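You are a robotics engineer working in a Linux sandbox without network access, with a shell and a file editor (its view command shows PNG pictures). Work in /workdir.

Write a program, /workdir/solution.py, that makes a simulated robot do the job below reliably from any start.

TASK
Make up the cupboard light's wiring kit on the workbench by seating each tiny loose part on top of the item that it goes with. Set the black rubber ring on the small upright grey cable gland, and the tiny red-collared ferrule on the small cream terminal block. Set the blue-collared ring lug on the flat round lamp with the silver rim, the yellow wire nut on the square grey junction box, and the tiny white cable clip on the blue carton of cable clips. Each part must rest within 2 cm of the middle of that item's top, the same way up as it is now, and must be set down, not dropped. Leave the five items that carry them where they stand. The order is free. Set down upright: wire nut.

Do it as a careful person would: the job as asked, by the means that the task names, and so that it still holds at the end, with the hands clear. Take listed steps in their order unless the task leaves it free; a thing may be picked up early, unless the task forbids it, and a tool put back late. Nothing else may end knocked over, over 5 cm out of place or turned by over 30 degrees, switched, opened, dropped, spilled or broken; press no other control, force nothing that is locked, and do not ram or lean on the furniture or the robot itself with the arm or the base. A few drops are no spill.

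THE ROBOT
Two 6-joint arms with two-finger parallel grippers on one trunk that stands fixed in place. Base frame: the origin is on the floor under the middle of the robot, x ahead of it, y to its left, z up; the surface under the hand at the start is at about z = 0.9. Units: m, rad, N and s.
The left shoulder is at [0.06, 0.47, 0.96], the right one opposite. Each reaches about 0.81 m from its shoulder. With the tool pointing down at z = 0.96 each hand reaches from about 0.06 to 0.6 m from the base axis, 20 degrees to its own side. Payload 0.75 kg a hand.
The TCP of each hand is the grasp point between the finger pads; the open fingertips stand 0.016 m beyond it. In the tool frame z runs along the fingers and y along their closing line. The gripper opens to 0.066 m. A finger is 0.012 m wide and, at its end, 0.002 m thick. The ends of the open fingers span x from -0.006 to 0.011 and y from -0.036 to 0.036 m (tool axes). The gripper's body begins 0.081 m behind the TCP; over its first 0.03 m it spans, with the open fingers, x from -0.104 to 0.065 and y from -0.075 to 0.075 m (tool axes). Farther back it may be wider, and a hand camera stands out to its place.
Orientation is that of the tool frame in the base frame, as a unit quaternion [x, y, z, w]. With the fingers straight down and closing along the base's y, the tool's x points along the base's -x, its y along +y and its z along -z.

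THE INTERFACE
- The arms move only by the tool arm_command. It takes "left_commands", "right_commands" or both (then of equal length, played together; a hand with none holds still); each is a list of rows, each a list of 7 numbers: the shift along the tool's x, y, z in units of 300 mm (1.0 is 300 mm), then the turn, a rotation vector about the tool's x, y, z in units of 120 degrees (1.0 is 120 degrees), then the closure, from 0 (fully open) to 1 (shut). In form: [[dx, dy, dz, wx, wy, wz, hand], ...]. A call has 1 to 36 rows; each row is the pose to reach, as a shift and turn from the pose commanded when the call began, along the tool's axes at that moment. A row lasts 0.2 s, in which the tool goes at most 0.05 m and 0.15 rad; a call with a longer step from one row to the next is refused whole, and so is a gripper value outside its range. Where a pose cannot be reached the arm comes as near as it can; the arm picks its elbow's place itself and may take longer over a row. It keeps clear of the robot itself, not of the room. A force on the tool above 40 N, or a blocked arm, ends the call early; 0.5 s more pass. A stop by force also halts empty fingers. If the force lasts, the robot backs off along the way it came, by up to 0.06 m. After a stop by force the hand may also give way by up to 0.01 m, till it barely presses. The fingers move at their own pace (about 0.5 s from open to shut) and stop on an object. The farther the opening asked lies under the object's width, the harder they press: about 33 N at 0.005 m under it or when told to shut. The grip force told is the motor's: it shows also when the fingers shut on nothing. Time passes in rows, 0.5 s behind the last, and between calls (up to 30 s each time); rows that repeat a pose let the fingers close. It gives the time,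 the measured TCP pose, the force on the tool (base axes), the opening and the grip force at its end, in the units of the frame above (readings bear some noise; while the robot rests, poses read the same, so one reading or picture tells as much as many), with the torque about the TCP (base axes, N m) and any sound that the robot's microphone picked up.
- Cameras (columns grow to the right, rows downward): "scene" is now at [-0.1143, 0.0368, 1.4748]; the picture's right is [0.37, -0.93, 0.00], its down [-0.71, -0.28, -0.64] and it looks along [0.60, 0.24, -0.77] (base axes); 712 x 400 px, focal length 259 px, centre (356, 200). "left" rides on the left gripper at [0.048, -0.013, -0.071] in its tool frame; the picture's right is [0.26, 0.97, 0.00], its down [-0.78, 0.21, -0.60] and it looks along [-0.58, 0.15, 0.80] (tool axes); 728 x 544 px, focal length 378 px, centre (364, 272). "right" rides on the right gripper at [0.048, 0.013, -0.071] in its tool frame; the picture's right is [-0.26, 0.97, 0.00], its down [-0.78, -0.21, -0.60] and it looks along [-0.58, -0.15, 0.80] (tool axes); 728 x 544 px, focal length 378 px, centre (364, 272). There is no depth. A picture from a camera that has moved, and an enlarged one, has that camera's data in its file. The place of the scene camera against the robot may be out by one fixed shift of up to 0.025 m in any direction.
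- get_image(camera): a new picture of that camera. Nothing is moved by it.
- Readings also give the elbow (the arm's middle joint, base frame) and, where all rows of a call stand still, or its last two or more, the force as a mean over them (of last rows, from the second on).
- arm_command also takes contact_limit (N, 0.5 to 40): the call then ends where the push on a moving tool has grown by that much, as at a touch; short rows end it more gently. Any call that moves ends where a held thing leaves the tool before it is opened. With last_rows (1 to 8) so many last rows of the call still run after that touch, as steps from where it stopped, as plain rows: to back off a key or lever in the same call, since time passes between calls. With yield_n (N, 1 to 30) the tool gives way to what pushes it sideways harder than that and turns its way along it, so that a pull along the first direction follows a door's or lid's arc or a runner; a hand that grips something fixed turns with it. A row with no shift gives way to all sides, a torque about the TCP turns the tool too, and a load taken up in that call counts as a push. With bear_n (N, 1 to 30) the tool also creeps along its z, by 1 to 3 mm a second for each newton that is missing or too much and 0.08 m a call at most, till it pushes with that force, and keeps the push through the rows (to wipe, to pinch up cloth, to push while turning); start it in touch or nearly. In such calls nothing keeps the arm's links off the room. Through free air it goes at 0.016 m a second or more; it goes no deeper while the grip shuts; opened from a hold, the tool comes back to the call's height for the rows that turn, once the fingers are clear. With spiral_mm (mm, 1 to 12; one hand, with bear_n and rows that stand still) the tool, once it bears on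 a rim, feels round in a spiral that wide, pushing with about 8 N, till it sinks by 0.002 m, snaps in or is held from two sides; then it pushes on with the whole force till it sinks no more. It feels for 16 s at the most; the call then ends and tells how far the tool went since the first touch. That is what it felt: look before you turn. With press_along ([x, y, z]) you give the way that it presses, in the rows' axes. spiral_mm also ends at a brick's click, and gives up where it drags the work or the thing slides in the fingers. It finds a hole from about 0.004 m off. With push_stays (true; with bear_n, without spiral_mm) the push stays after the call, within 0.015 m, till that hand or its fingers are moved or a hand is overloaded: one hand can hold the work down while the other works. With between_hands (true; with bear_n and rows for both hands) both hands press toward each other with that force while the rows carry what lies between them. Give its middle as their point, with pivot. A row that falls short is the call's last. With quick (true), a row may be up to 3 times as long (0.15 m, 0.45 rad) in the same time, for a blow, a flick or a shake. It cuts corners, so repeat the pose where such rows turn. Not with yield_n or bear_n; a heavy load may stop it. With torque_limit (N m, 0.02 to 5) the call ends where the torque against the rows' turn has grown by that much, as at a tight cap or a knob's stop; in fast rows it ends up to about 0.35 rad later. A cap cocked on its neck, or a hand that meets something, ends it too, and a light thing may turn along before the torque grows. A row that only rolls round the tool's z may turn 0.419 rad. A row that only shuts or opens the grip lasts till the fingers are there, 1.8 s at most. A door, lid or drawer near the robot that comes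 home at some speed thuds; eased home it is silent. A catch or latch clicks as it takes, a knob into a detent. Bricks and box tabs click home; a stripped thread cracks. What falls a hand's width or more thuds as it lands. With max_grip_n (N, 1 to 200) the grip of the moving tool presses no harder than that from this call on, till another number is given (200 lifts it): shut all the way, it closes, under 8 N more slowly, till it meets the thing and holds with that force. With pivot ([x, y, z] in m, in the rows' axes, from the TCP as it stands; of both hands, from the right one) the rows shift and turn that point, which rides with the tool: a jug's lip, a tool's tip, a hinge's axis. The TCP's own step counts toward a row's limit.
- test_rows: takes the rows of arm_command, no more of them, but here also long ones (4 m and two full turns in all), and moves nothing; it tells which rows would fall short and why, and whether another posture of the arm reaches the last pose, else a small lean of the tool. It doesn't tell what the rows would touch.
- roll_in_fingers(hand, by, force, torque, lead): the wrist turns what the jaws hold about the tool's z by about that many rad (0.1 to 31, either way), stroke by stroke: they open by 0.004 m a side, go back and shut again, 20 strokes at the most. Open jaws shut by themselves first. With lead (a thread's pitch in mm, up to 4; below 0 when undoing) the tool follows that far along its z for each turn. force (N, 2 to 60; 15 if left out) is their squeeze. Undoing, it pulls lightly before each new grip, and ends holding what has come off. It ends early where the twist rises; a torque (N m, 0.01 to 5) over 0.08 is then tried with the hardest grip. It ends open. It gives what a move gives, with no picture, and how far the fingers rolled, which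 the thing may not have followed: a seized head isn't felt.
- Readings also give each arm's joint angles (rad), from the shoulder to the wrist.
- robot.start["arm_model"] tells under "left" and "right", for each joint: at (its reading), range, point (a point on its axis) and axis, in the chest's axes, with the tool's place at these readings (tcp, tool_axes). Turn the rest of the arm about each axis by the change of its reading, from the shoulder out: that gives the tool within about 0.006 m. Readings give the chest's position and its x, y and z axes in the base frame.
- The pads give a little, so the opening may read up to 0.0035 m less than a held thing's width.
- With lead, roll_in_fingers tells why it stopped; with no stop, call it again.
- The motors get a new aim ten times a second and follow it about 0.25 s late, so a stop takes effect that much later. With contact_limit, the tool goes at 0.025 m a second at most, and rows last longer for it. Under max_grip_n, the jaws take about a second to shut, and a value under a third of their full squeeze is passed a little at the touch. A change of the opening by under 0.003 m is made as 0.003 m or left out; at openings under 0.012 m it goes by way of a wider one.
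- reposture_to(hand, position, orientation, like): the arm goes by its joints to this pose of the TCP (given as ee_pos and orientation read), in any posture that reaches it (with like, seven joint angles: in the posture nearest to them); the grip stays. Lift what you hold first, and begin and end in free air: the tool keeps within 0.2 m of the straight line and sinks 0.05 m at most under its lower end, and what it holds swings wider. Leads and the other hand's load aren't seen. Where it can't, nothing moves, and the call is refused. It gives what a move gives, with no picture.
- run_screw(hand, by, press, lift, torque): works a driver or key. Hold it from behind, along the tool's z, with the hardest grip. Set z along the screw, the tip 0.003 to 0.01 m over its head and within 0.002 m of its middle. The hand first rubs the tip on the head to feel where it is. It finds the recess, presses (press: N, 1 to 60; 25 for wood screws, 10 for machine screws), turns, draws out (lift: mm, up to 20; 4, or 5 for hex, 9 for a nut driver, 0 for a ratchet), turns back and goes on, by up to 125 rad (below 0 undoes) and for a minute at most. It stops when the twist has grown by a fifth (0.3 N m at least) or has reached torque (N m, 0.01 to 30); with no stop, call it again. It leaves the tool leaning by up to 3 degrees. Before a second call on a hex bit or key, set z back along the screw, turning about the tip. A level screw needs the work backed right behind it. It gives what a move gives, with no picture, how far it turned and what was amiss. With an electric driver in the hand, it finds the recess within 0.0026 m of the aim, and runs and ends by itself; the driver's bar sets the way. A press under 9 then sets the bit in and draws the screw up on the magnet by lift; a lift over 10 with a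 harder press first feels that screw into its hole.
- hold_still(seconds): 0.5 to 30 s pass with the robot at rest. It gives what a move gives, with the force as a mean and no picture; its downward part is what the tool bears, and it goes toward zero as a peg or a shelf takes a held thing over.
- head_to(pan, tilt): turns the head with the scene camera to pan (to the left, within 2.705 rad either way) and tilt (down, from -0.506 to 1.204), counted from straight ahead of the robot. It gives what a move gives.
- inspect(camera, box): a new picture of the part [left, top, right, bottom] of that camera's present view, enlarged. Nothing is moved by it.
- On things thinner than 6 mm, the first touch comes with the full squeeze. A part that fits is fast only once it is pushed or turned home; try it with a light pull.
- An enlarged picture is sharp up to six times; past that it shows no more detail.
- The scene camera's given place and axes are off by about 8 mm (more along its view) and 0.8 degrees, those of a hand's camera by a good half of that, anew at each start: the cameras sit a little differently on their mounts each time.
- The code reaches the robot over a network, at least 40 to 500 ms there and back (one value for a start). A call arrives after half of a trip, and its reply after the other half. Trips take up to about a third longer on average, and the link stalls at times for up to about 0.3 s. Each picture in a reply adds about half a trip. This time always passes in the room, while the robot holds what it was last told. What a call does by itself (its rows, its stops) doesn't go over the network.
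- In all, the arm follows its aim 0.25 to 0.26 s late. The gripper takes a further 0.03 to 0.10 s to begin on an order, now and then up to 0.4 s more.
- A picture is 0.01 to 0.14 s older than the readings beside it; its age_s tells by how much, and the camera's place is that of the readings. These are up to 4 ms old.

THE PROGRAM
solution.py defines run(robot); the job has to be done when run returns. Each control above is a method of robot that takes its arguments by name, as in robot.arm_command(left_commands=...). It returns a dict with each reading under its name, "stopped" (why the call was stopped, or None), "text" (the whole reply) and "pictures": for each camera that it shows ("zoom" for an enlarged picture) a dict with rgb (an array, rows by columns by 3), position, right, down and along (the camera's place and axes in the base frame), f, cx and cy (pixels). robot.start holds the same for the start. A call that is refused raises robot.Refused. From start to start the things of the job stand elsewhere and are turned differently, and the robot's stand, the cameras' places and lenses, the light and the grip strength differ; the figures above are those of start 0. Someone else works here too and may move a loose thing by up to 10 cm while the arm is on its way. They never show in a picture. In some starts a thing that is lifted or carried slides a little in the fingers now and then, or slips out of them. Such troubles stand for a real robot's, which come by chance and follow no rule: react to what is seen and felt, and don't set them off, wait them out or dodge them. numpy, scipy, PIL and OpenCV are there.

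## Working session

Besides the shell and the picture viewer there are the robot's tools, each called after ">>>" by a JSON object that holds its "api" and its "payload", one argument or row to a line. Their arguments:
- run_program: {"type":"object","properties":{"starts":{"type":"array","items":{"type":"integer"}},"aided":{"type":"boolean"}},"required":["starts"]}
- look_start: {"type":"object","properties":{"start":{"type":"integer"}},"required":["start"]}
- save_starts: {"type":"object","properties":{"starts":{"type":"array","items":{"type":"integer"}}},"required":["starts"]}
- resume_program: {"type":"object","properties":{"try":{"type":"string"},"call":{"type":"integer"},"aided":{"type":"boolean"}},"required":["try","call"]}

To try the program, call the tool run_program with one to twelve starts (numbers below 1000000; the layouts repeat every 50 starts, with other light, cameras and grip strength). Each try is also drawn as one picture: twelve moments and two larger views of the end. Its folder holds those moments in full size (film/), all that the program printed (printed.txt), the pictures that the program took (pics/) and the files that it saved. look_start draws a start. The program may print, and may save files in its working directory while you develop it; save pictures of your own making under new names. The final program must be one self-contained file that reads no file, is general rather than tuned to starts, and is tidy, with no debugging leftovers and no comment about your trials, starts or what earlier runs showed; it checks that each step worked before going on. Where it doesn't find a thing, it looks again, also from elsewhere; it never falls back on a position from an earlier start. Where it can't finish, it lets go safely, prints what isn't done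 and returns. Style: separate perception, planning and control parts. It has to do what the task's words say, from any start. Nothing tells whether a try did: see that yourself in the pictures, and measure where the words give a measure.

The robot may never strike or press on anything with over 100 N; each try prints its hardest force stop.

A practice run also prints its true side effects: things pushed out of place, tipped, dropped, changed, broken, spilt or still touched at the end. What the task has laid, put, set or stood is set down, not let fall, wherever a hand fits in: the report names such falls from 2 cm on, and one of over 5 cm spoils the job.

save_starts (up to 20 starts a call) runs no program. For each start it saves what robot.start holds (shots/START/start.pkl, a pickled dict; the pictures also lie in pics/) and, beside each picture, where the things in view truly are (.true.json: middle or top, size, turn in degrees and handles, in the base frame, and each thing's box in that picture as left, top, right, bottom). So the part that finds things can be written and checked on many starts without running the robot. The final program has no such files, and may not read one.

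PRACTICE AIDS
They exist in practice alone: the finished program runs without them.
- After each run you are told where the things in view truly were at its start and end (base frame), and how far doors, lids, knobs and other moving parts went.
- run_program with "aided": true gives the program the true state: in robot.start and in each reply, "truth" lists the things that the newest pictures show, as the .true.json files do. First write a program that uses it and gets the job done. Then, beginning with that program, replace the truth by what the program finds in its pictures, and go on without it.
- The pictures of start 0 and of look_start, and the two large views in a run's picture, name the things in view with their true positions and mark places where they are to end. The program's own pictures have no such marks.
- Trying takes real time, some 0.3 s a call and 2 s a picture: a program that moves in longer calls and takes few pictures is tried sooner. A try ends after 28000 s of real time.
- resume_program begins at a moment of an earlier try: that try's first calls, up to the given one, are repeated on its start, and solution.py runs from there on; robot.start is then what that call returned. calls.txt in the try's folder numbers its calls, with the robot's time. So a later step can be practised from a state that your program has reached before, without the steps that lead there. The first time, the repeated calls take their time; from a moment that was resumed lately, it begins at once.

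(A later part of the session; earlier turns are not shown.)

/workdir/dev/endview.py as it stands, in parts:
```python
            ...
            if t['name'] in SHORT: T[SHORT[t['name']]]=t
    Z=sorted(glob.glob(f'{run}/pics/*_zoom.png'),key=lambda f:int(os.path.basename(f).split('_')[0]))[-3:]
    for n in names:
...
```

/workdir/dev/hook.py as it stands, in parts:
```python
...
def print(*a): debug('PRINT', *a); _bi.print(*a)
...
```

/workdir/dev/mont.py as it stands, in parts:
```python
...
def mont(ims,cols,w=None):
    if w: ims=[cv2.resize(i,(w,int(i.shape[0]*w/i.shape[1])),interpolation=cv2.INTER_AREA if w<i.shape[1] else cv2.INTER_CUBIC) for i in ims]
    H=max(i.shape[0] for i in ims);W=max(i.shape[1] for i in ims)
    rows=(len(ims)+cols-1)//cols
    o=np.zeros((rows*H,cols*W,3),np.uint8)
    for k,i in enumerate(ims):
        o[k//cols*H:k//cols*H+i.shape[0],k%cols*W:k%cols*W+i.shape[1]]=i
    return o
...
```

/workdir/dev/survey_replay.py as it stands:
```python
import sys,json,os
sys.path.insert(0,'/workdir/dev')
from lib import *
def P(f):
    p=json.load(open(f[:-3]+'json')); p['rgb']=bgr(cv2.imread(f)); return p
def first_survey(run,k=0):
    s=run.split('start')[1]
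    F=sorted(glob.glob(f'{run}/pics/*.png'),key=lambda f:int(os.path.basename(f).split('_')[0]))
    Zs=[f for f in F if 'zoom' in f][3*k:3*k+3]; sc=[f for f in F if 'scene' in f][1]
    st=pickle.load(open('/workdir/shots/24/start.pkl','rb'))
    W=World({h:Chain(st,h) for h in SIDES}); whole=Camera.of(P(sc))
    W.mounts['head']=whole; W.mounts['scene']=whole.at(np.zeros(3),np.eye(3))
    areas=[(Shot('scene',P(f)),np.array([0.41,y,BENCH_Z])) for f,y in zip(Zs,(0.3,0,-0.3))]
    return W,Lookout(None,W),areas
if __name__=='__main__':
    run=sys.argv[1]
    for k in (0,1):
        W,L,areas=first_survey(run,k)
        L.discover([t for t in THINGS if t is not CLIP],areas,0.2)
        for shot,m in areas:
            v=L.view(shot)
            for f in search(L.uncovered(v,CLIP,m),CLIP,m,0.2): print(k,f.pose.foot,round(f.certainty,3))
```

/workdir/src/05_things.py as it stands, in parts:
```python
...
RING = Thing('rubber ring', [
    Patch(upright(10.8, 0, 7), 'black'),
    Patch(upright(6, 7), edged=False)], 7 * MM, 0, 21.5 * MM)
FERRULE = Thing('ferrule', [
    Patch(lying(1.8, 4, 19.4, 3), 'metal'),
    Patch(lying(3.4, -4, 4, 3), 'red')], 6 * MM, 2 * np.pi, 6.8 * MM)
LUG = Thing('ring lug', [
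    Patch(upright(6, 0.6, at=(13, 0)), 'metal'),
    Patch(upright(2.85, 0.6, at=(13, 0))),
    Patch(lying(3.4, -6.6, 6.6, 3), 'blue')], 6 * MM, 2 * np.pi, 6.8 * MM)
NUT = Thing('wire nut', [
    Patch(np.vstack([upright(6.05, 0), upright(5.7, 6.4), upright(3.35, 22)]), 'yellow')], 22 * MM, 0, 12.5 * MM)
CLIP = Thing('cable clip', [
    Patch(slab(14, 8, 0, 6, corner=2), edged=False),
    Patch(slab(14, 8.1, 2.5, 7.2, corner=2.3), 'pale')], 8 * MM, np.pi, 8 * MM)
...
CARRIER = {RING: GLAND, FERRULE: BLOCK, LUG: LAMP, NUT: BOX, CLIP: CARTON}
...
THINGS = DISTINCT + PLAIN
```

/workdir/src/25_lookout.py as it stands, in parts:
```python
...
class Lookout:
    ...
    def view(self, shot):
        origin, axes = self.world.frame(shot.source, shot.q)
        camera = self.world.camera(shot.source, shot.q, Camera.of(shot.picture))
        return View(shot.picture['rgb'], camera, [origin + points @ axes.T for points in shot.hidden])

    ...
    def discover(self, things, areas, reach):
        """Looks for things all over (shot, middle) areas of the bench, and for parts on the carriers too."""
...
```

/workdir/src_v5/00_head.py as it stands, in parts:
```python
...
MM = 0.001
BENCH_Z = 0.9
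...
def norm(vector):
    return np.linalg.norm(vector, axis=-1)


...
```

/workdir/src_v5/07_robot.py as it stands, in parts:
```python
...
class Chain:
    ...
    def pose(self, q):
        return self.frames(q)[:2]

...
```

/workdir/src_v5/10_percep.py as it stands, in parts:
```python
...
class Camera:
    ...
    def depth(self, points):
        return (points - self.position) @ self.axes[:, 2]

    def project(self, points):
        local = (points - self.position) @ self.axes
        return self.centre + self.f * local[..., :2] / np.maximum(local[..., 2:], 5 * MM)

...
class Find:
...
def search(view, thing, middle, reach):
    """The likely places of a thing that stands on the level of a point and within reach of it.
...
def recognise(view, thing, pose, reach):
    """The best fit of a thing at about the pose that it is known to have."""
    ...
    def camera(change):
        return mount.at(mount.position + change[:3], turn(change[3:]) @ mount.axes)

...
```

View /workdir/pics/end022.png

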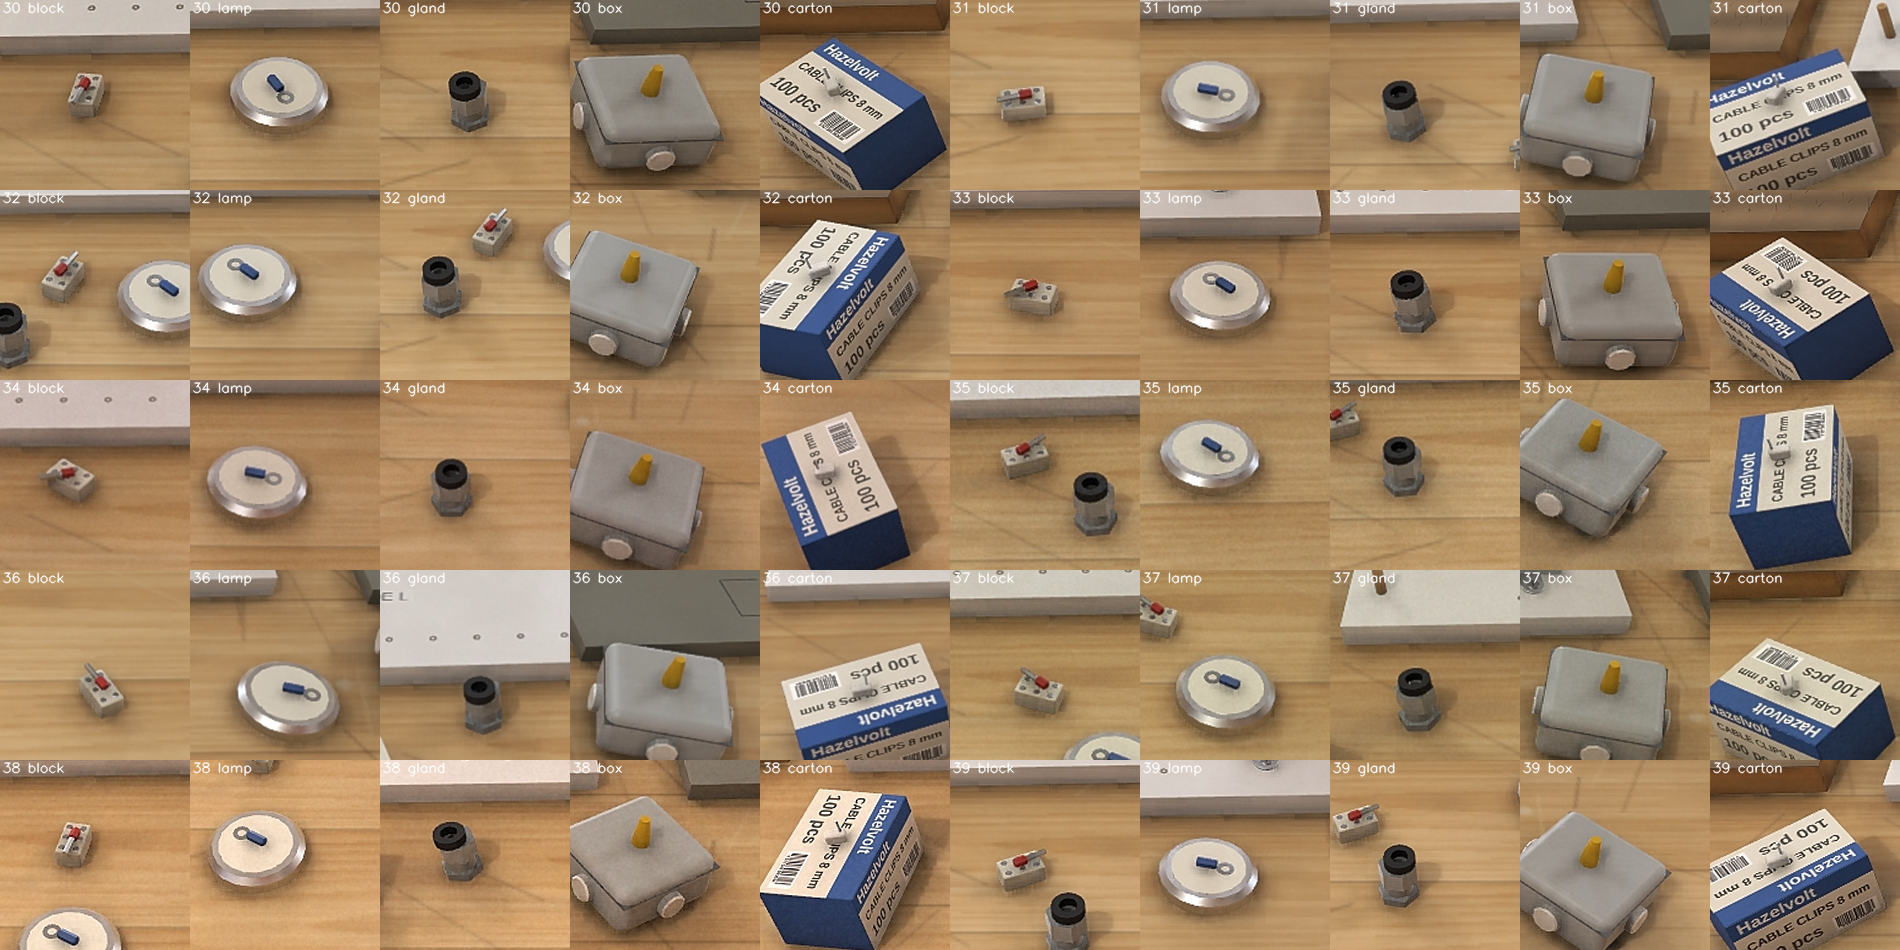

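```bash
cd /workdir; cat > dev/t29.py <<'E'
import sys
sys.path.insert(0,'/workdir/dev')
from survey_replay import *
MOVED={30:RING,31:NUT,34:CLIP,36:LUG,39:CLIP}; ims=[]
for s in range(30,40):
    run=f'runs/022_start{s}'; n=len(glob.glob(run+'/pics/*_zoom.png'))//3
    W,L,areas=first_survey(run,0); L.discover(THINGS,areas,0.2); first={t:W.pose(t) for t in W.now}
    line=f'{s}:'
    if s in MOVED:
        t=MOVED[s]; W2,L2,a2=first_survey(run,1); L2.discover([t],a2,0.2)
        line+=f' {t.name} shifted {norm(W2.pose(t).foot-first[t].foot)/MM:.0f} mm between surveys;'
        mid=(W2.pose(t).foot+first[t].foot)/2; k=int(np.argmin([abs(m[1]-mid[1]) for _,m in areas]))
        for LL,aa,lab in ((L,areas,'first'),(L2,a2,'second')):
            v=LL.view(aa[k][0]); u=v.camera.project(mid); sc=360/(v.camera.f/v.camera.depth(mid)*0.22)
            o=cv2.warpAffine(bgr(v.rgb),np.array([[sc,0,180-sc*u[0]],[0,sc,130-sc*u[1]]]),(360,260),flags=cv2.INTER_CUBIC)
            cv2.putText(o,f'{s} {t.name} {lab}',(2,14),0,0.5,(255,255,255),1,cv2.LINE_AA); ims.append(o)
    _,_,last=first_survey(run,n-1)
    for part in (FERRULE,LUG):
        c=CARRIER[part]; k=int(np.argmin([abs(m[1]-first[c].foot[1]) for _,m in last])); v=L.view(last[k][0])
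        fc=recognise(v,c,first[c],12*MM); top=np.append(fc.pose.foot[:2],BENCH_Z+c.height)
        fp=max(search(v,part,top,25*MM),key=lambda f:f.certainty)
        line+=f' {part.name} collar {norm((fp.pose.foot-top)[:2])/MM:.1f} mm (q {fp.certainty:.2f})'
    print(line)
cv2.imwrite('pics/t29.png',mont(ims[0::2]+ims[1::2],5))
E
python dev/t29.py
```

```text
30: rubber ring shifted 54 mm between surveys; ferrule collar 1.4 mm (q 0.99) ring lug collar 3.9 mm (q 1.00)
31: wire nut shifted 69 mm between surveys; ferrule collar 2.3 mm (q 0.95) ring lug collar 3.2 mm (q 0.76)
32: ferrule collar 0.7 mm (q 0.95) ring lug collar 5.9 mm (q 1.00)
33: ferrule collar 1.9 mm (q 0.96) ring lug collar 9.4 mm (q 0.75)
34: cable clip shifted 97 mm between surveys; ferrule collar 2.8 mm (q 1.00) ring lug collar 6.2 mm (q 1.00)
35: ferrule collar 1.6 mm (q 0.99) ring lug collar 11.3 mm (q 0.78)
36: ring lug shifted 66 mm between surveys; ferrule collar 0.8 mm (q 0.94) ring lug collar 1.6 mm (q 0.76)
37: ferrule collar 1.7 mm (q 0.85) ring lug collar 2.1 mm (q 0.74)
38: ferrule collar 2.6 mm (q 1.00) ring lug collar 6.1 mm (q 0.74)
39: cable clip shifted 83 mm between surveys; ferrule collar 1.5 mm (q 0.91) ring lug collar 1.5 mm (q 1.00)
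```

View /workdir/pics/t29.png

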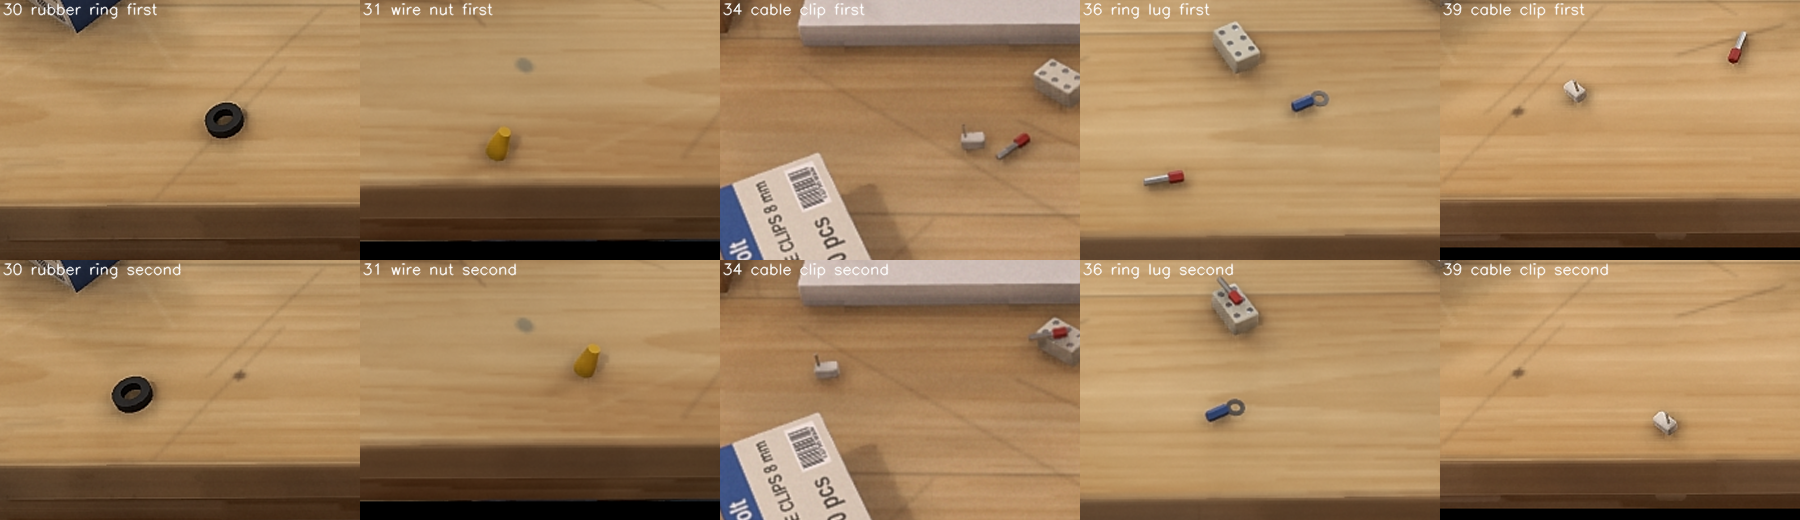

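>>> {"api": "run_program", "payload": {
  "starts": [40,41,42,43,44,45,46,47,48,49]
}}

```text
start 40: the program ran to its end; ended at 367 s after 206 calls; force stops 0; side effects: none; picture: runs/024_start40/film.png
truly, at the start (base frame, m): wire nut middle [0.347, -0.168, 0.911], turned 6.0 degrees; surface junction box middle [0.408, -0.243, 0.92], turned 4.0 degrees; ring lug middle [0.405, -0.05, 0.903], turned 63.0 degrees; cupboard downlight middle [0.472, 0.049, 0.906], turned -8.0 degrees; wire ferrule middle [0.415, -0.015, 0.903], turned 15.0 degrees; three way terminal strip middle [0.44, 0.12, 0.907], turned 20.0 degrees; grommet middle [0.305, 0.079, 0.903], turned 60.0 degrees; cable gland middle [0.444, 0.207, 0.915], turned -171.0 degrees; six millimetre cable clip middle [0.293, 0.213, 0.904], turned -6.0 degrees; cable clip box middle [0.368, 0.253, 0.927], turned 105.0 degrees; front panel dowel middle [0.584, 0.272, 0.931], slid to 0.0 (shut 0.0, open 0.01); middle panel dowel middle [0.664, 0.274, 0.931], slid to 0.0 (shut 0.0, open 0.01); hinge plate screw middle [0.637, -0.132, 0.928], turned to 0.0 degrees (shut 0.0, open 1080.0); misplaced screw middle [0.669, 0.079, 0.917], turned to 1080.0 degrees (shut 0.0, open 1080.0); cabinet side panel middle [0.7, 0.05, 0.913], turned -88.0 degrees
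truly, at the end (base frame, m): wire nut middle [0.407, -0.243, 0.951], turned -24.0 degrees; surface junction box middle [0.405, -0.242, 0.92], turned 4.0 degrees; cupboard downlight middle [0.469, 0.052, 0.906], turned -8.0 degrees; wire ferrule middle [0.441, 0.121, 0.917], turned 14.0 degrees; three way terminal strip middle [0.44, 0.123, 0.907], turned 20.0 degrees; grommet middle [0.446, 0.208, 0.933], turned 89.0 degrees; cable gland middle [0.444, 0.207, 0.915], turned -171.0 degrees; six millimetre cable clip middle [0.369, 0.255, 0.959], turned -1.0 degrees; cable clip box middle [0.368, 0.255, 0.927], turned 104.0 degrees; moisture meter power button middle [0.347, 0.695, 0.929], slid to -0.0 (shut 0.0, open 0.002); moisture meter middle [0.377, 0.701, 0.913], turned -78.0 degrees; press-in hinge middle [0.364, -0.753, 0.912], turned -10.0 degrees; measure button middle [0.373, 0.79, 0.931], slid to -0.0 (shut 0.0, open 0.002); distance meter power button middle [0.344, 0.793, 0.931], slid to -0.0 (shut 0.0, open 0.002); distance meter middle [0.37, 0.79, 0.914], turned -96.0 degrees; glue block middle [0.59, -0.62, 0.915], turned -76.0 degrees
truly, parts that move: front panel dowel slides from 0 (shut) to 10 (open) mm: 0 at the start, 0 to 0 on the way, 0 at the end; middle panel dowel slides from 0 (shut) to 10 (open) mm: 0 at the start, 0 to 0 on the way, 0 at the end; hinge plate screw turns from 0 (shut) to 1080 (open) degrees: 0 at the start, 0 to 0 on the way, 0 at the end; misplaced screw turns from 0 (shut) to 1080 (open) degrees: 1080 at the start, 1080 to 1080 on the way, 1080 at the end; moisture meter power button slides from 0 (shut) to 2 (open) mm: -0 at the start, -0 to -0 on the way, -0 at the end; distance meter power button slides from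 0 (shut) to 2 (open) mm: -0 at the start, -0 to -0 on the way, -0 at the end; measure button slides from 0 (shut) to 2 (open) mm: -0 at the start, -0 to -0 on the way, -0 at the end; hinge plate screw thread slides from 0 (shut) to 9 (open) mm: 0 at the start, 0 to 0 on the way, 0 at the end

start 41: the program ran to its end; ended at 331 s after 182 calls; force stops 0; side effects: none; picture: runs/024_start41/film.png
truly, at the start (base frame, m): surface junction box middle [0.435, -0.202, 0.92], turned -81.0 degrees; ring lug middle [0.332, -0.048, 0.903], turned -66.0 degrees; cupboard downlight middle [0.436, -0.068, 0.906], turned -84.0 degrees; wire ferrule middle [0.29, 0.103, 0.903], turned 12.0 degrees; three way terminal strip middle [0.466, 0.225, 0.907], turned 74.0 degrees; grommet middle [0.424, 0.159, 0.903], turned -46.0 degrees; cable gland middle [0.496, 0.038, 0.915], turned 114.0 degrees; six millimetre cable clip middle [0.283, 0.278, 0.904], turned 140.0 degrees; cable clip box middle [0.462, 0.345, 0.927], turned -84.0 degrees; front panel dowel middle [0.584, 0.322, 0.931], slid to 0.0 (shut 0.0, open 0.01); hinge plate screw middle [0.637, -0.081, 0.928], turned to 0.0 degrees (shut 0.0, open 1080.0); hinge plate screw thread middle [0.637, -0.081, 0.923], slid to 0.0 (shut 0.0, open 0.009); misplaced screw middle [0.669, 0.129, 0.917], turned to 1080.0 degrees (shut 0.0, open 1080.0); middle panel dowel middle [0.664, 0.324, 0.931], slid to 0.0 (shut 0.0, open 0.01)
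truly, at the end (base frame, m): wire nut middle [0.439, -0.206, 0.951], turned -118.0 degrees; surface junction box middle [0.439, -0.209, 0.92], turned -81.0 degrees; ring lug middle [0.434, -0.074, 0.915], turned -120.0 degrees; cupboard downlight middle [0.437, -0.067, 0.906], turned -84.0 degrees; wire ferrule middle [0.465, 0.224, 0.917], turned 60.0 degrees; three way terminal strip middle [0.466, 0.226, 0.907], turned 74.0 degrees; grommet middle [0.495, 0.039, 0.933], turned -45.0 degrees; cable gland middle [0.498, 0.036, 0.915], turned 114.0 degrees; six millimetre cable clip middle [0.46, 0.345, 0.959], turned 150.0 degrees; cable clip box middle [0.462, 0.345, 0.927], turned -84.0 degrees; press-in hinge middle [0.364, -0.703, 0.912], turned -10.0 degrees; moisture meter middle [0.377, 0.752, 0.913], turned -78.0 degrees; measure button middle [0.373, 0.84, 0.931], slid to -0.0 (shut 0.0, open 0.002); distance meter middle [0.37, 0.84, 0.914], turned -96.0 degrees; press-in hinge middle [0.334, -0.854, 0.912], turned 6.0 degrees; glue block middle [0.59, -0.57, 0.915], turned -76.0 degrees
truly, parts that move: front panel dowel slides from 0 (shut) to 10 (open) mm: 0 at the start, 0 to 0 on the way, 0 at the end; hinge plate screw turns from 0 (shut) to 1080 (open) degrees: 0 at the start, 0 to 0 on the way, 0 at the end; hinge plate screw thread slides from 0 (shut) to 9 (open) mm: 0 at the start, 0 to 0 on the way, 0 at the end; misplaced screw turns from 0 (shut) to 1080 (open) degrees: 1080 at the start, 1080 to 1080 on the way, 1080 at the end; middle panel dowel slides from 0 (shut) to 10 (open) mm: 0 at the start, 0 to 0 on the way, 0 at the end; moisture meter power button slides from 0 (shut) to 2 (open) mm: -0 at the start, -0 to -0 on the way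, -0 at the end; distance meter power button slides from 0 (shut) to 2 (open) mm: -0 at the start, -0 to -0 on the way, -0 at the end; measure button slides from 0 (shut) to 2 (open) mm: -0 at the start, -0 to -0 on the way, -0 at the end

start 42: the program ran to its end; ended at 369 s after 165 calls; force stops 0; side effects: none; picture: runs/024_start42/film.png
truly, at the start (base frame, m): wire nut middle [0.334, 0.009, 0.911], turned -120.0 degrees; surface junction box middle [0.413, -0.197, 0.92], turned -154.0 degrees; ring lug middle [0.33, -0.117, 0.903], turned -24.0 degrees; cupboard downlight middle [0.479, -0.028, 0.906], turned 169.0 degrees; wire ferrule middle [0.414, 0.2, 0.903], turned 50.0 degrees; three way terminal strip middle [0.403, 0.046, 0.907], turned -137.0 degrees; grommet middle [0.359, 0.219, 0.903], turned -101.0 degrees; cable gland middle [0.377, 0.169, 0.915], turned 94.0 degrees; cable clip box middle [0.452, 0.287, 0.927], turned 69.0 degrees; front panel dowel middle [0.584, 0.322, 0.931], slid to 0.0 (shut 0.0, open 0.01); hinge plate screw middle [0.637, -0.082, 0.928], turned to 0.0 degrees (shut 0.0, open 1080.0); hinge plate screw thread middle [0.637, -0.082, 0.923], slid to 0.0 (shut 0.0, open 0.009); misplaced screw middle [0.669, 0.129, 0.917], turned to 1080.0 degrees (shut 0.0, open 1080.0); middle panel dowel middle [0.664, 0.324, 0.931], slid to 0.0 (shut 0.0, open 0.01); cabinet side panel middle [0.7, 0.1, 0.913], turned -88.0 degrees
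truly, at the end (base frame, m): wire nut middle [0.414, -0.196, 0.951], turned -150.0 degrees; surface junction box middle [0.414, -0.195, 0.92], turned -154.0 degrees; cupboard downlight middle [0.477, -0.023, 0.906], turned 168.0 degrees; three way terminal strip middle [0.403, 0.047, 0.907], turned -137.0 degrees; grommet middle [0.376, 0.169, 0.933], turned -100.0 degrees; cable gland middle [0.379, 0.167, 0.915], turned 95.0 degrees; six millimetre cable clip middle [0.451, 0.288, 0.959], turned 29.0 degrees; cable clip box middle [0.452, 0.287, 0.927], turned 69.0 degrees; press-in hinge middle [0.364, -0.703, 0.912], turned -10.0 degrees; moisture meter power button middle [0.347, 0.745, 0.929], slid to -0.0 (shut 0.0, open 0.002); moisture meter middle [0.377, 0.751, 0.913], turned -78.0 degrees; measure button middle [0.373, 0.84, 0.931], slid to -0.0 (shut 0.0, open 0.002); distance meter power button middle [0.344, 0.843, 0.931], slid to -0.0 (shut 0.0, open 0.002); distance meter middle [0.37, 0.84, 0.914], turned -96.0 degrees; press-in hinge middle [0.334, -0.854, 0.912], turned 6.0 degrees; glue block middle [0.59, -0.57, 0.915], turned -76.0 degrees
truly, parts that move: front panel dowel slides from 0 (shut) to 10 (open) mm: 0 at the start, 0 to 0 on the way, 0 at the end; hinge plate screw turns from 0 (shut) to 1080 (open) degrees: 0 at the start, 0 to 0 on the way, 0 at the end; hinge plate screw thread slides from 0 (shut) to 9 (open) mm: 0 at the start, 0 to 0 on the way, 0 at the end; misplaced screw turns from 0 (shut) to 1080 (open) degrees: 1080 at the start, 1080 to 1080 on the way, 1080 at the end; middle panel dowel slides from 0 (shut) to 10 (open) mm: 0 at the start, 0 to 0 on the way, 0 at the end; moisture meter power button slides from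 0 (shut) to 2 (open) mm: -0 at the start, -0 to -0 on the way, -0 at the end; measure button slides from 0 (shut) to 2 (open) mm: -0 at the start, -0 to -0 on the way, -0 at the end; distance meter power button slides from 0 (shut) to 2 (open) mm: -0 at the start, -0 to -0 on the way, -0 at the end

start 43: the program ran to its end; ended at 395 s after 179 calls; force stops 0; side effects: none; picture: runs/024_start43/film.png
truly, at the start (base frame, m): wire nut middle [0.315, -0.299, 0.911], turned 41.0 degrees; surface junction box middle [0.468, -0.301, 0.92], turned 62.0 degrees; ring lug middle [0.431, 0.001, 0.903], turned -135.0 degrees; cupboard downlight middle [0.478, -0.134, 0.906], turned -61.0 degrees; wire ferrule middle [0.379, 0.071, 0.903], turned -64.0 degrees; three way terminal strip middle [0.461, 0.048, 0.907], turned -41.0 degrees; grommet middle [0.371, 0.008, 0.903], turned -113.0 degrees; cable gland middle [0.461, 0.154, 0.915], turned -137.0 degrees; six millimetre cable clip middle [0.31, 0.141, 0.904], turned -111.0 degrees; cable clip box middle [0.479, 0.36, 0.927], turned -113.0 degrees; front panel dowel middle [0.584, 0.272, 0.931], slid to 0.0 (shut 0.0, open 0.01); hinge plate screw middle [0.637, -0.132, 0.928], turned to 0.0 degrees (shut 0.0, open 1080.0); middle panel dowel middle [0.664, 0.274, 0.931], slid to 0.0 (shut 0.0, open 0.01); misplaced screw middle [0.669, 0.079, 0.917], turned to 1080.0 degrees (shut 0.0, open 1080.0)
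truly, at the end (base frame, m): wire nut middle [0.468, -0.299, 0.951], turned 25.0 degrees; surface junction box middle [0.469, -0.3, 0.92], turned 62.0 degrees; ring lug middle [0.477, -0.135, 0.915], turned -150.0 degrees; cupboard downlight middle [0.479, -0.133, 0.906], turned -61.0 degrees; three way terminal strip middle [0.462, 0.046, 0.907], turned -41.0 degrees; grommet middle [0.462, 0.152, 0.933], turned -97.0 degrees; cable gland middle [0.463, 0.152, 0.915], turned -137.0 degrees; six millimetre cable clip middle [0.479, 0.358, 0.959], turned -60.0 degrees; cable clip box middle [0.477, 0.359, 0.927], turned -113.0 degrees; moisture meter middle [0.377, 0.701, 0.913], turned -78.0 degrees; press-in hinge middle [0.364, -0.753, 0.912], turned -10.0 degrees; measure button middle [0.373, 0.79, 0.931], slid to -0.0 (shut 0.0, open 0.002); distance meter power button middle [0.344, 0.793, 0.931], slid to -0.0 (shut 0.0, open 0.002); distance meter middle [0.37, 0.79, 0.914], turned -96.0 degrees; glue block middle [0.59, -0.62, 0.915], turned -76.0 degrees; press-in hinge middle [0.334, -0.904, 0.912], turned 6.0 degrees
truly, parts that move: front panel dowel slides from 0 (shut) to 10 (open) mm: 0 at the start, 0 to 0 on the way, 0 at the end; hinge plate screw turns from 0 (shut) to 1080 (open) degrees: 0 at the start, 0 to 0 on the way, 0 at the end; middle panel dowel slides from 0 (shut) to 10 (open) mm: 0 at the start, 0 to 0 on the way, 0 at the end; misplaced screw turns from 0 (shut) to 1080 (open) degrees: 1080 at the start, 1080 to 1080 on the way, 1080 at the end; distance meter power button slides from 0 (shut) to 2 (open) mm: -0 at the start, -0 to -0 on the way, -0 at the end; measure button slides from 0 (shut) to 2 (open) mm: -0 at the start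, -0 to -0 on the way, -0 at the end; back runner screw turns from 0 (shut) to 1080 (open) degrees: 0 at the start, 0 to 0 on the way, 0 at the end; cam lock turns from 0 (shut) to 180 (open) degrees: 0 at the start, 0 to 0 on the way, 0 at the end
Trouble: the ferrule is not where it was.

start 44: the program ran to its end; ended at 345 s after 180 calls; force stops 0; side effects: none; picture: runs/024_start44/film.png
truly, at the start (base frame, m): wire nut middle [0.332, -0.067, 0.911], turned -155.0 degrees; surface junction box middle [0.451, -0.282, 0.92], turned 19.0 degrees; ring lug middle [0.397, -0.097, 0.903], turned 172.0 degrees; cupboard downlight middle [0.467, -0.125, 0.906], turned 22.0 degrees; wire ferrule middle [0.375, 0.177, 0.903], turned 95.0 degrees; three way terminal strip middle [0.378, -0.054, 0.907], turned -128.0 degrees; grommet middle [0.408, 0.084, 0.903], turned -25.0 degrees; cable gland middle [0.445, 0.131, 0.915], turned -16.0 degrees; six millimetre cable clip middle [0.356, 0.323, 0.904], turned -91.0 degrees; cable clip box middle [0.431, 0.263, 0.927], turned 90.0 degrees; front panel dowel middle [0.584, 0.272, 0.931], slid to 0.0 (shut 0.0, open 0.01); middle panel dowel middle [0.664, 0.274, 0.931], slid to 0.0 (shut 0.0, open 0.01); hinge plate screw middle [0.637, -0.132, 0.928], turned to 0.0 degrees (shut 0.0, open 1080.0); misplaced screw middle [0.669, 0.079, 0.917], turned to 1080.0 degrees (shut 0.0, open 1080.0); oak worktop offcut middle [0.64, 0.49, 0.914], turned -88.0 degrees; cabinet side panel middle [0.7, 0.05, 0.913], turned -88.0 degrees
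truly, at the end (base frame, m): wire nut middle [0.453, -0.289, 0.951], turned 176.0 degrees; surface junction box middle [0.452, -0.29, 0.92], turned 20.0 degrees; ring lug middle [0.465, -0.119, 0.915], turned 103.0 degrees; cupboard downlight middle [0.463, -0.125, 0.906], turned 22.0 degrees; wire ferrule middle [0.378, -0.054, 0.917], turned -75.0 degrees; three way terminal strip middle [0.379, -0.055, 0.907], turned -128.0 degrees; grommet middle [0.444, 0.131, 0.933], turned -10.0 degrees; cable gland middle [0.445, 0.131, 0.915], turned -16.0 degrees; six millimetre cable clip middle [0.429, 0.262, 0.959], turned -165.0 degrees; cable clip box middle [0.431, 0.262, 0.927], turned 90.0 degrees; moisture meter power button middle [0.347, 0.695, 0.929], slid to -0.0 (shut 0.0, open 0.002); moisture meter middle [0.377, 0.701, 0.913], turned -78.0 degrees; press-in hinge middle [0.364, -0.753, 0.912], turned -10.0 degrees; distance meter power button middle [0.344, 0.793, 0.931], slid to -0.0 (shut 0.0, open 0.002); measure button middle [0.373, 0.79, 0.931], slid to -0.0 (shut 0.0, open 0.002); distance meter middle [0.37, 0.79, 0.914], turned -96.0 degrees
truly, parts that move: front panel dowel slides from 0 (shut) to 10 (open) mm: 0 at the start, 0 to 0 on the way, 0 at the end; middle panel dowel slides from 0 (shut) to 10 (open) mm: 0 at the start, 0 to 0 on the way, 0 at the end; hinge plate screw turns from 0 (shut) to 1080 (open) degrees: 0 at the start, 0 to 0 on the way, 0 at the end; misplaced screw turns from 0 (shut) to 1080 (open) degrees: 1080 at the start, 1080 to 1080 on the way, 1080 at the end; distance meter power button slides from 0 (shut) to 2 (open) mm: -0 at the start, -0 to -0 on the way, -0 at the end; measure button slides from 0 (shut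) to 2 (open) mm: -0 at the start, -0 to -0 on the way, -0 at the end; moisture meter power button slides from 0 (shut) to 2 (open) mm: -0 at the start, -0 to -0 on the way, -0 at the end; cam lock turns from 0 (shut) to 180 (open) degrees: 0 at the start, 0 to 0 on the way, 0 at the end

start 45: the program ran to its end; ended at 306 s after 169 calls; force stops 0; side effects: none; picture: runs/024_start45/film.png
truly, at the start (base frame, m): wire nut middle [0.357, -0.307, 0.911], turned -6.0 degrees; surface junction box middle [0.469, -0.301, 0.92], turned 19.0 degrees; ring lug middle [0.377, 0.062, 0.903], turned 9.0 degrees; cupboard downlight middle [0.354, -0.041, 0.906], turned 4.0 degrees; wire ferrule middle [0.33, 0.059, 0.903], turned 41.0 degrees; three way terminal strip middle [0.372, 0.025, 0.907], turned -92.0 degrees; grommet middle [0.379, 0.131, 0.903], turned 149.0 degrees; cable gland middle [0.497, 0.098, 0.915], turned -146.0 degrees; six millimetre cable clip middle [0.339, 0.159, 0.904], turned 66.0 degrees; cable clip box middle [0.453, 0.252, 0.927], turned 35.0 degrees; front panel dowel middle [0.584, 0.272, 0.931], slid to 0.0 (shut 0.0, open 0.01); hinge plate screw middle [0.637, -0.132, 0.928], turned to 0.0 degrees (shut 0.0, open 1080.0); hinge plate screw thread middle [0.637, -0.132, 0.923], slid to 0.0 (shut 0.0, open 0.009); misplaced screw middle [0.669, 0.079, 0.917], turned to 1080.0 degrees (shut 0.0, open 1080.0)
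truly, at the end (base frame, m): wire nut middle [0.459, -0.298, 0.951], turned -7.0 degrees; surface junction box middle [0.467, -0.295, 0.92], turned 18.0 degrees; cupboard downlight middle [0.354, -0.042, 0.906], turned 4.0 degrees; three way terminal strip middle [0.373, 0.024, 0.907], turned -92.0 degrees; grommet middle [0.498, 0.097, 0.933], turned 149.0 degrees; cable gland middle [0.498, 0.097, 0.915], turned -147.0 degrees; six millimetre cable clip middle [0.451, 0.251, 0.959], turned 105.0 degrees; cable clip box middle [0.451, 0.251, 0.927], turned 35.0 degrees; moisture meter power button middle [0.347, 0.695, 0.929], slid to -0.0 (shut 0.0, open 0.002); moisture meter middle [0.377, 0.701, 0.913], turned -78.0 degrees; press-in hinge middle [0.364, -0.753, 0.912], turned -10.0 degrees; distance meter power button middle [0.344, 0.793, 0.931], slid to -0.0 (shut 0.0, open 0.002); measure button middle [0.373, 0.79, 0.931], slid to -0.0 (shut 0.0, open 0.002); distance meter middle [0.37, 0.79, 0.914], turned -96.0 degrees; glue block middle [0.59, -0.62, 0.915], turned -76.0 degrees; press-in hinge middle [0.334, -0.904, 0.912], turned 6.0 degrees
truly, parts that move: front panel dowel slides from 0 (shut) to 10 (open) mm: 0 at the start, 0 to 0 on the way, 0 at the end; hinge plate screw turns from 0 (shut) to 1080 (open) degrees: 0 at the start, 0 to 0 on the way, 0 at the end; hinge plate screw thread slides from 0 (shut) to 9 (open) mm: 0 at the start, 0 to 0 on the way, 0 at the end; misplaced screw turns from 0 (shut) to 1080 (open) degrees: 1080 at the start, 1080 to 1080 on the way, 1080 at the end; middle panel dowel slides from 0 (shut) to 10 (open) mm: 0 at the start, 0 to 0 on the way, 0 at the end; moisture meter power button slides from 0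 (shut) to 2 (open) mm: -0 at the start, -0 to -0 on the way, -0 at the end; distance meter power button slides from 0 (shut) to 2 (open) mm: -0 at the start, -0 to -0 on the way, -0 at the end; measure button slides from 0 (shut) to 2 (open) mm: -0 at the start, -0 to -0 on the way, -0 at the end

start 46: the program ran to its end; ended at 319 s after 172 calls; force stops 0; side effects: none; picture: runs/024_start46/film.png
truly, at the start (base frame, m): wire nut middle [0.324, -0.049, 0.911], turned -11.0 degrees; surface junction box middle [0.354, -0.204, 0.92], turned -47.0 degrees; ring lug middle [0.333, -0.111, 0.903], turned -119.0 degrees; cupboard downlight middle [0.404, -0.067, 0.906], turned 80.0 degrees; wire ferrule middle [0.481, -0.014, 0.903], turned 67.0 degrees; three way terminal strip middle [0.495, 0.025, 0.907], turned -8.0 degrees; grommet middle [0.441, 0.134, 0.903], turned 180.0 degrees; cable gland middle [0.503, 0.068, 0.915], turned -115.0 degrees; six millimetre cable clip middle [0.41, 0.16, 0.904], turned -132.0 degrees; cable clip box middle [0.428, 0.351, 0.927], turned -28.0 degrees; hinge plate screw middle [0.637, -0.131, 0.928], turned to 0.0 degrees (shut 0.0, open 1080.0); front panel dowel middle [0.584, 0.272, 0.931], slid to 0.0 (shut 0.0, open 0.01)
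truly, at the end (base frame, m): wire nut middle [0.352, -0.2, 0.951], turned -26.0 degrees; surface junction box middle [0.351, -0.198, 0.92], turned -47.0 degrees; ring lug middle [0.402, -0.072, 0.915], turned -120.0 degrees; cupboard downlight middle [0.404, -0.067, 0.906], turned 80.0 degrees; three way terminal strip middle [0.496, 0.026, 0.907], turned -8.0 degrees; grommet middle [0.502, 0.067, 0.933], turned 164.0 degrees; cable gland middle [0.504, 0.066, 0.915], turned -115.0 degrees; six millimetre cable clip middle [0.427, 0.349, 0.959], turned -150.0 degrees; cable clip box middle [0.427, 0.352, 0.927], turned -28.0 degrees; moisture meter power button middle [0.346, 0.695, 0.929], slid to -0.0 (shut 0.0, open 0.002); moisture meter middle [0.377, 0.702, 0.913], turned -78.0 degrees; press-in hinge middle [0.364, -0.753, 0.912], turned -10.0 degrees; distance meter power button middle [0.343, 0.793, 0.931], slid to -0.0 (shut 0.0, open 0.002); measure button middle [0.373, 0.79, 0.931], slid to -0.0 (shut 0.0, open 0.002); distance meter middle [0.37, 0.79, 0.914], turned -96.0 degrees; glue block middle [0.59, -0.62, 0.915], turned -76.0 degrees
truly, parts that move: hinge plate screw turns from 0 (shut) to 1080 (open) degrees: 0 at the start, 0 to 0 on the way, 0 at the end; front panel dowel slides from 0 (shut) to 10 (open) mm: 0 at the start, 0 to 0 on the way, 0 at the end; middle panel dowel slides from 0 (shut) to 10 (open) mm: 0 at the start, 0 to 0 on the way, 0 at the end; moisture meter power button slides from 0 (shut) to 2 (open) mm: -0 at the start, -0 to -0 on the way, -0 at the end; distance meter power button slides from 0 (shut) to 2 (open) mm: -0 at the start, -0 to -0 on the way, -0 at the end; measure button slides from 0 (shut) to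 2 (open) mm: -0 at the start, -0 to -0 on the way, -0 at the end; misplaced screw turns from 0 (shut) to 1080 (open) degrees: 1080 at the start, 1080 to 1080 on the way, 1080 at the end; front runner screw turns from 0 (shut) to 1080 (open) degrees: 0 at the start, 0 to 0 on the way, 0 at the end

start 47: the program ran to its end; ended at 352 s after 178 calls; force stops 0; side effects: none; picture: runs/024_start47/film.png
truly, at the start (base frame, m): wire nut middle [0.394, -0.032, 0.911], turned -60.0 degrees; surface junction box middle [0.454, -0.151, 0.92], turned -77.0 degrees; ring lug middle [0.289, -0.035, 0.903], turned -69.0 degrees; cupboard downlight middle [0.391, 0.104, 0.906], turned -50.0 degrees; wire ferrule middle [0.356, 0.174, 0.903], turned 164.0 degrees; three way terminal strip middle [0.463, 0.203, 0.907], turned -131.0 degrees; grommet middle [0.485, 0.067, 0.903], turned -17.0 degrees; cable gland middle [0.484, 0.133, 0.915], turned 178.0 degrees; six millimetre cable clip middle [0.4, 0.305, 0.904], turned 136.0 degrees; cable clip box middle [0.478, 0.344, 0.927], turned -119.0 degrees; front panel dowel middle [0.584, 0.322, 0.931], slid to 0.0 (shut 0.0, open 0.01); middle panel dowel middle [0.664, 0.324, 0.931], slid to 0.0 (shut 0.0, open 0.01); hinge plate screw middle [0.637, -0.082, 0.928], turned to 0.0 degrees (shut 0.0, open 1080.0); cabinet side panel middle [0.7, 0.1, 0.913], turned -88.0 degrees; oak worktop offcut middle [0.64, 0.54, 0.914], turned -88.0 degrees; front runner screw middle [0.777, 0.292, 0.931], turned to 0.0 degrees (shut 0.0, open 1080.0)
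truly, at the end (base frame, m): wire nut middle [0.45, -0.147, 0.951], turned -76.0 degrees; surface junction box middle [0.452, -0.148, 0.92], turned -77.0 degrees; cupboard downlight middle [0.391, 0.104, 0.906], turned -50.0 degrees; wire ferrule middle [0.462, 0.203, 0.917], turned -135.0 degrees; three way terminal strip middle [0.463, 0.203, 0.907], turned -132.0 degrees; grommet middle [0.483, 0.133, 0.933], turned -3.0 degrees; cable gland middle [0.486, 0.131, 0.915], turned 179.0 degrees; six millimetre cable clip middle [0.478, 0.342, 0.959], turned 151.0 degrees; cable clip box middle [0.477, 0.342, 0.927], turned -118.0 degrees; press-in hinge middle [0.364, -0.703, 0.912], turned -10.0 degrees; moisture meter middle [0.377, 0.751, 0.913], turned -78.0 degrees; distance meter power button middle [0.344, 0.843, 0.931], slid to -0.0 (shut 0.0, open 0.002); measure button middle [0.373, 0.84, 0.931], slid to -0.0 (shut 0.0, open 0.002); distance meter middle [0.37, 0.84, 0.914], turned -96.0 degrees; press-in hinge middle [0.334, -0.854, 0.912], turned 6.0 degrees; glue block middle [0.59, -0.57, 0.915], turned -76.0 degrees
truly, parts that move: front panel dowel slides from 0 (shut) to 10 (open) mm: 0 at the start, 0 to 0 on the way, 0 at the end; middle panel dowel slides from 0 (shut) to 10 (open) mm: 0 at the start, 0 to 0 on the way, 0 at the end; hinge plate screw turns from 0 (shut) to 1080 (open) degrees: 0 at the start, 0 to 0 on the way, 0 at the end; front runner screw turns from 0 (shut) to 1080 (open) degrees: 0 at the start, 0 to 0 on the way, 0 at the end; distance meter power button slides from 0 (shut) to 2 (open) mm: -0 at the start, -0 to -0 on the way, -0 at the end; measure button slides from 0 (shut) to 2 (open) mm: -0 at the start,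 -0 to -0 on the way, -0 at the end; misplaced screw turns from 0 (shut) to 1080 (open) degrees: 1080 at the start, 1080 to 1080 on the way, 1080 at the end; hinge plate screw thread slides from 0 (shut) to 9 (open) mm: 0 at the start, 0 to 0 on the way, 0 at the end

start 48: the program ran to its end; ended at 293 s after 171 calls; force stops 0; side effects: none; picture: runs/024_start48/film.png
truly, at the start (base frame, m): wire nut middle [0.349, -0.223, 0.911], turned -64.0 degrees; surface junction box middle [0.464, -0.271, 0.92], turned 28.0 degrees; ring lug middle [0.438, -0.168, 0.903], turned -77.0 degrees; cupboard downlight middle [0.465, -0.084, 0.906], turned -11.0 degrees; wire ferrule middle [0.522, 0.049, 0.903], turned 150.0 degrees; three way terminal strip middle [0.416, 0.116, 0.907], turned -3.0 degrees; grommet middle [0.357, 0.023, 0.903], turned -33.0 degrees; cable gland middle [0.428, 0.032, 0.915], turned 59.0 degrees; six millimetre cable clip middle [0.363, 0.076, 0.904], turned 155.0 degrees; cable clip box middle [0.347, 0.284, 0.927], turned -171.0 degrees; front panel dowel middle [0.584, 0.272, 0.931], slid to 0.0 (shut 0.0, open 0.01); hinge plate screw middle [0.637, -0.131, 0.928], turned to 0.0 degrees (shut 0.0, open 1080.0); misplaced screw middle [0.669, 0.079, 0.917], turned to 1080.0 degrees (shut 0.0, open 1080.0)
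truly, at the end (base frame, m): wire nut middle [0.464, -0.27, 0.951], turned -79.0 degrees; surface junction box middle [0.465, -0.271, 0.92], turned 28.0 degrees; ring lug middle [0.463, -0.086, 0.915], turned -134.0 degrees; cupboard downlight middle [0.466, -0.084, 0.906], turned -11.0 degrees; three way terminal strip middle [0.418, 0.116, 0.907], turned -3.0 degrees; grommet middle [0.429, 0.034, 0.933], turned -31.0 degrees; cable gland middle [0.429, 0.03, 0.915], turned 60.0 degrees; six millimetre cable clip middle [0.346, 0.284, 0.959], turned 165.0 degrees; cable clip box middle [0.347, 0.284, 0.927], turned -171.0 degrees; moisture meter power button middle [0.346, 0.695, 0.929], slid to -0.0 (shut 0.0, open 0.002); moisture meter middle [0.377, 0.702, 0.913], turned -78.0 degrees; press-in hinge middle [0.364, -0.753, 0.912], turned -10.0 degrees; distance meter power button middle [0.343, 0.793, 0.931], slid to -0.0 (shut 0.0, open 0.002); measure button middle [0.373, 0.79, 0.931], slid to -0.0 (shut 0.0, open 0.002); distance meter middle [0.37, 0.79, 0.914], turned -96.0 degrees; glue block middle [0.59, -0.62, 0.915], turned -76.0 degrees
truly, parts that move: front panel dowel slides from 0 (shut) to 10 (open) mm: 0 at the start, 0 to 0 on the way, 0 at the end; hinge plate screw turns from 0 (shut) to 1080 (open) degrees: 0 at the start, 0 to 0 on the way, 0 at the end; misplaced screw turns from 0 (shut) to 1080 (open) degrees: 1080 at the start, 1080 to 1080 on the way, 1080 at the end; middle panel dowel slides from 0 (shut) to 10 (open) mm: 0 at the start, 0 to 0 on the way, 0 at the end; moisture meter power button slides from 0 (shut) to 2 (open) mm: -0 at the start, -0 to -0 on the way, -0 at the end; distance meter power button slides from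 0 (shut) to 2 (open) mm: -0 at the start, -0 to -0 on the way, -0 at the end; measure button slides from 0 (shut) to 2 (open) mm: -0 at the start, -0 to -0 on the way, -0 at the end; back runner screw turns from 0 (shut) to 1080 (open) degrees: 0 at the start, 0 to 0 on the way, 0 at the end

start 49: the program ran to its end; ended at 331 s after 183 calls; force stops 0; side effects: none; picture: runs/024_start49/film.png
truly, at the start (base frame, m): wire nut middle [0.437, -0.275, 0.911], turned 121.0 degrees; surface junction box middle [0.536, -0.295, 0.92], turned 90.0 degrees; ring lug middle [0.507, -0.014, 0.903], turned -88.0 degrees; cupboard downlight middle [0.406, -0.159, 0.906], turned 13.0 degrees; three way terminal strip middle [0.503, -0.057, 0.907], turned -22.0 degrees; grommet middle [0.438, 0.21, 0.903], turned -7.0 degrees; cable gland middle [0.481, 0.047, 0.915], turned 115.0 degrees; six millimetre cable clip middle [0.324, 0.259, 0.904], turned 136.0 degrees; cable clip box middle [0.523, 0.282, 0.927], turned -109.0 degrees; press-in hinge middle [0.414, -0.803, 0.912], turned -10.0 degrees; press-in hinge middle [0.384, -0.954, 0.912], turned 6.0 degrees; glue block middle [0.64, -0.67, 0.915], turned -76.0 degrees; bar handle middle [0.45, -1.05, 0.905], turned -20.0 degrees; front panel dowel middle [0.634, 0.222, 0.931], slid to 0.0 (shut 0.0, open 0.01); seated hinge middle [0.54, -1.043, 0.919], turned -89.0 degrees
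truly, at the end (base frame, m): wire nut middle [0.535, -0.294, 0.951], turned 120.0 degrees; surface junction box middle [0.536, -0.295, 0.92], turned 90.0 degrees; ring lug middle [0.403, -0.161, 0.915], turned -121.0 degrees; cupboard downlight middle [0.405, -0.156, 0.906], turned 12.0 degrees; three way terminal strip middle [0.503, -0.056, 0.907], turned -22.0 degrees; grommet middle [0.483, 0.047, 0.933], turned -29.0 degrees; cable gland middle [0.483, 0.045, 0.915], turned 115.0 degrees; six millimetre cable clip middle [0.524, 0.28, 0.959], turned 150.0 degrees; cable clip box middle [0.523, 0.282, 0.927], turned -109.0 degrees; moisture meter power button middle [0.397, 0.645, 0.929], slid to -0.0 (shut 0.0, open 0.002); moisture meter middle [0.427, 0.651, 0.913], turned -78.0 degrees; distance meter power button middle [0.394, 0.743, 0.931], slid to -0.0 (shut 0.0, open 0.002); measure button middle [0.423, 0.74, 0.931], slid to -0.0 (shut 0.0, open 0.002); distance meter middle [0.42, 0.74, 0.914], turned -96.0 degrees; press-in hinge middle [0.414, -0.803, 0.912], turned -10.0 degrees; rubber mallet middle [0.395, 0.911, 0.927], turned -87.0 degrees
truly, parts that move: front panel dowel slides from 0 (shut) to 10 (open) mm: 0 at the start, 0 to 0 on the way, 0 at the end; moisture meter power button slides from 0 (shut) to 2 (open) mm: -0 at the start, -0 to -0 on the way, -0 at the end; distance meter power button slides from 0 (shut) to 2 (open) mm: -0 at the start, -0 to -0 on the way, -0 at the end; measure button slides from 0 (shut) to 2 (open) mm: -0 at the start, -0 to -0 on the way, -0 at the end; hinge plate screw turns from 0 (shut) to 1080 (open) degrees: 0 at the start, 0 to 0 on the way, 0 at the end; misplaced screw turns from 0 (shut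) to 1080 (open) degrees: 1080 at the start, 1080 to 1080 on the way, 1080 at the end; middle panel dowel slides from 0 (shut) to 10 (open) mm: 0 at the start, 0 to 0 on the way, 0 at the end; front runner screw thread slides from 0 (shut) to 9 (open) mm: 0 at the start, 0 to 0 on the way, 0 at the end
Trouble: the rubber ring is not where it was.
```

>>> {"api": "save_starts", "payload": {
  "starts": [40,41,42,43,44,45,46,47,48,49]
}}

```text
shots/40: start.pkl, pics/000_scene.true.json, pics/000_right.true.json, pics/000_left.true.json
shots/41: start.pkl, pics/000_scene.true.json, pics/000_right.true.json, pics/000_left.true.json
shots/42: start.pkl, pics/000_scene.true.json, pics/000_right.true.json, pics/000_left.true.json
shots/43: start.pkl, pics/000_scene.true.json, pics/000_right.true.json, pics/000_left.true.json
shots/44: start.pkl, pics/000_scene.true.json, pics/000_right.true.json, pics/000_left.true.json
shots/45: start.pkl, pics/000_scene.true.json, pics/000_right.true.json, pics/000_left.true.json
shots/46: start.pkl, pics/000_scene.true.json, pics/000_right.true.json, pics/000_left.true.json
shots/47: start.pkl, pics/000_scene.true.json, pics/000_right.true.json, pics/000_left.true.json
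shots/48: start.pkl, pics/000_scene.true.json, pics/000_right.true.json, pics/000_left.true.json
shots/49: start.pkl, pics/000_scene.true.json, pics/000_right.true.json, pics/000_left.true.json
```

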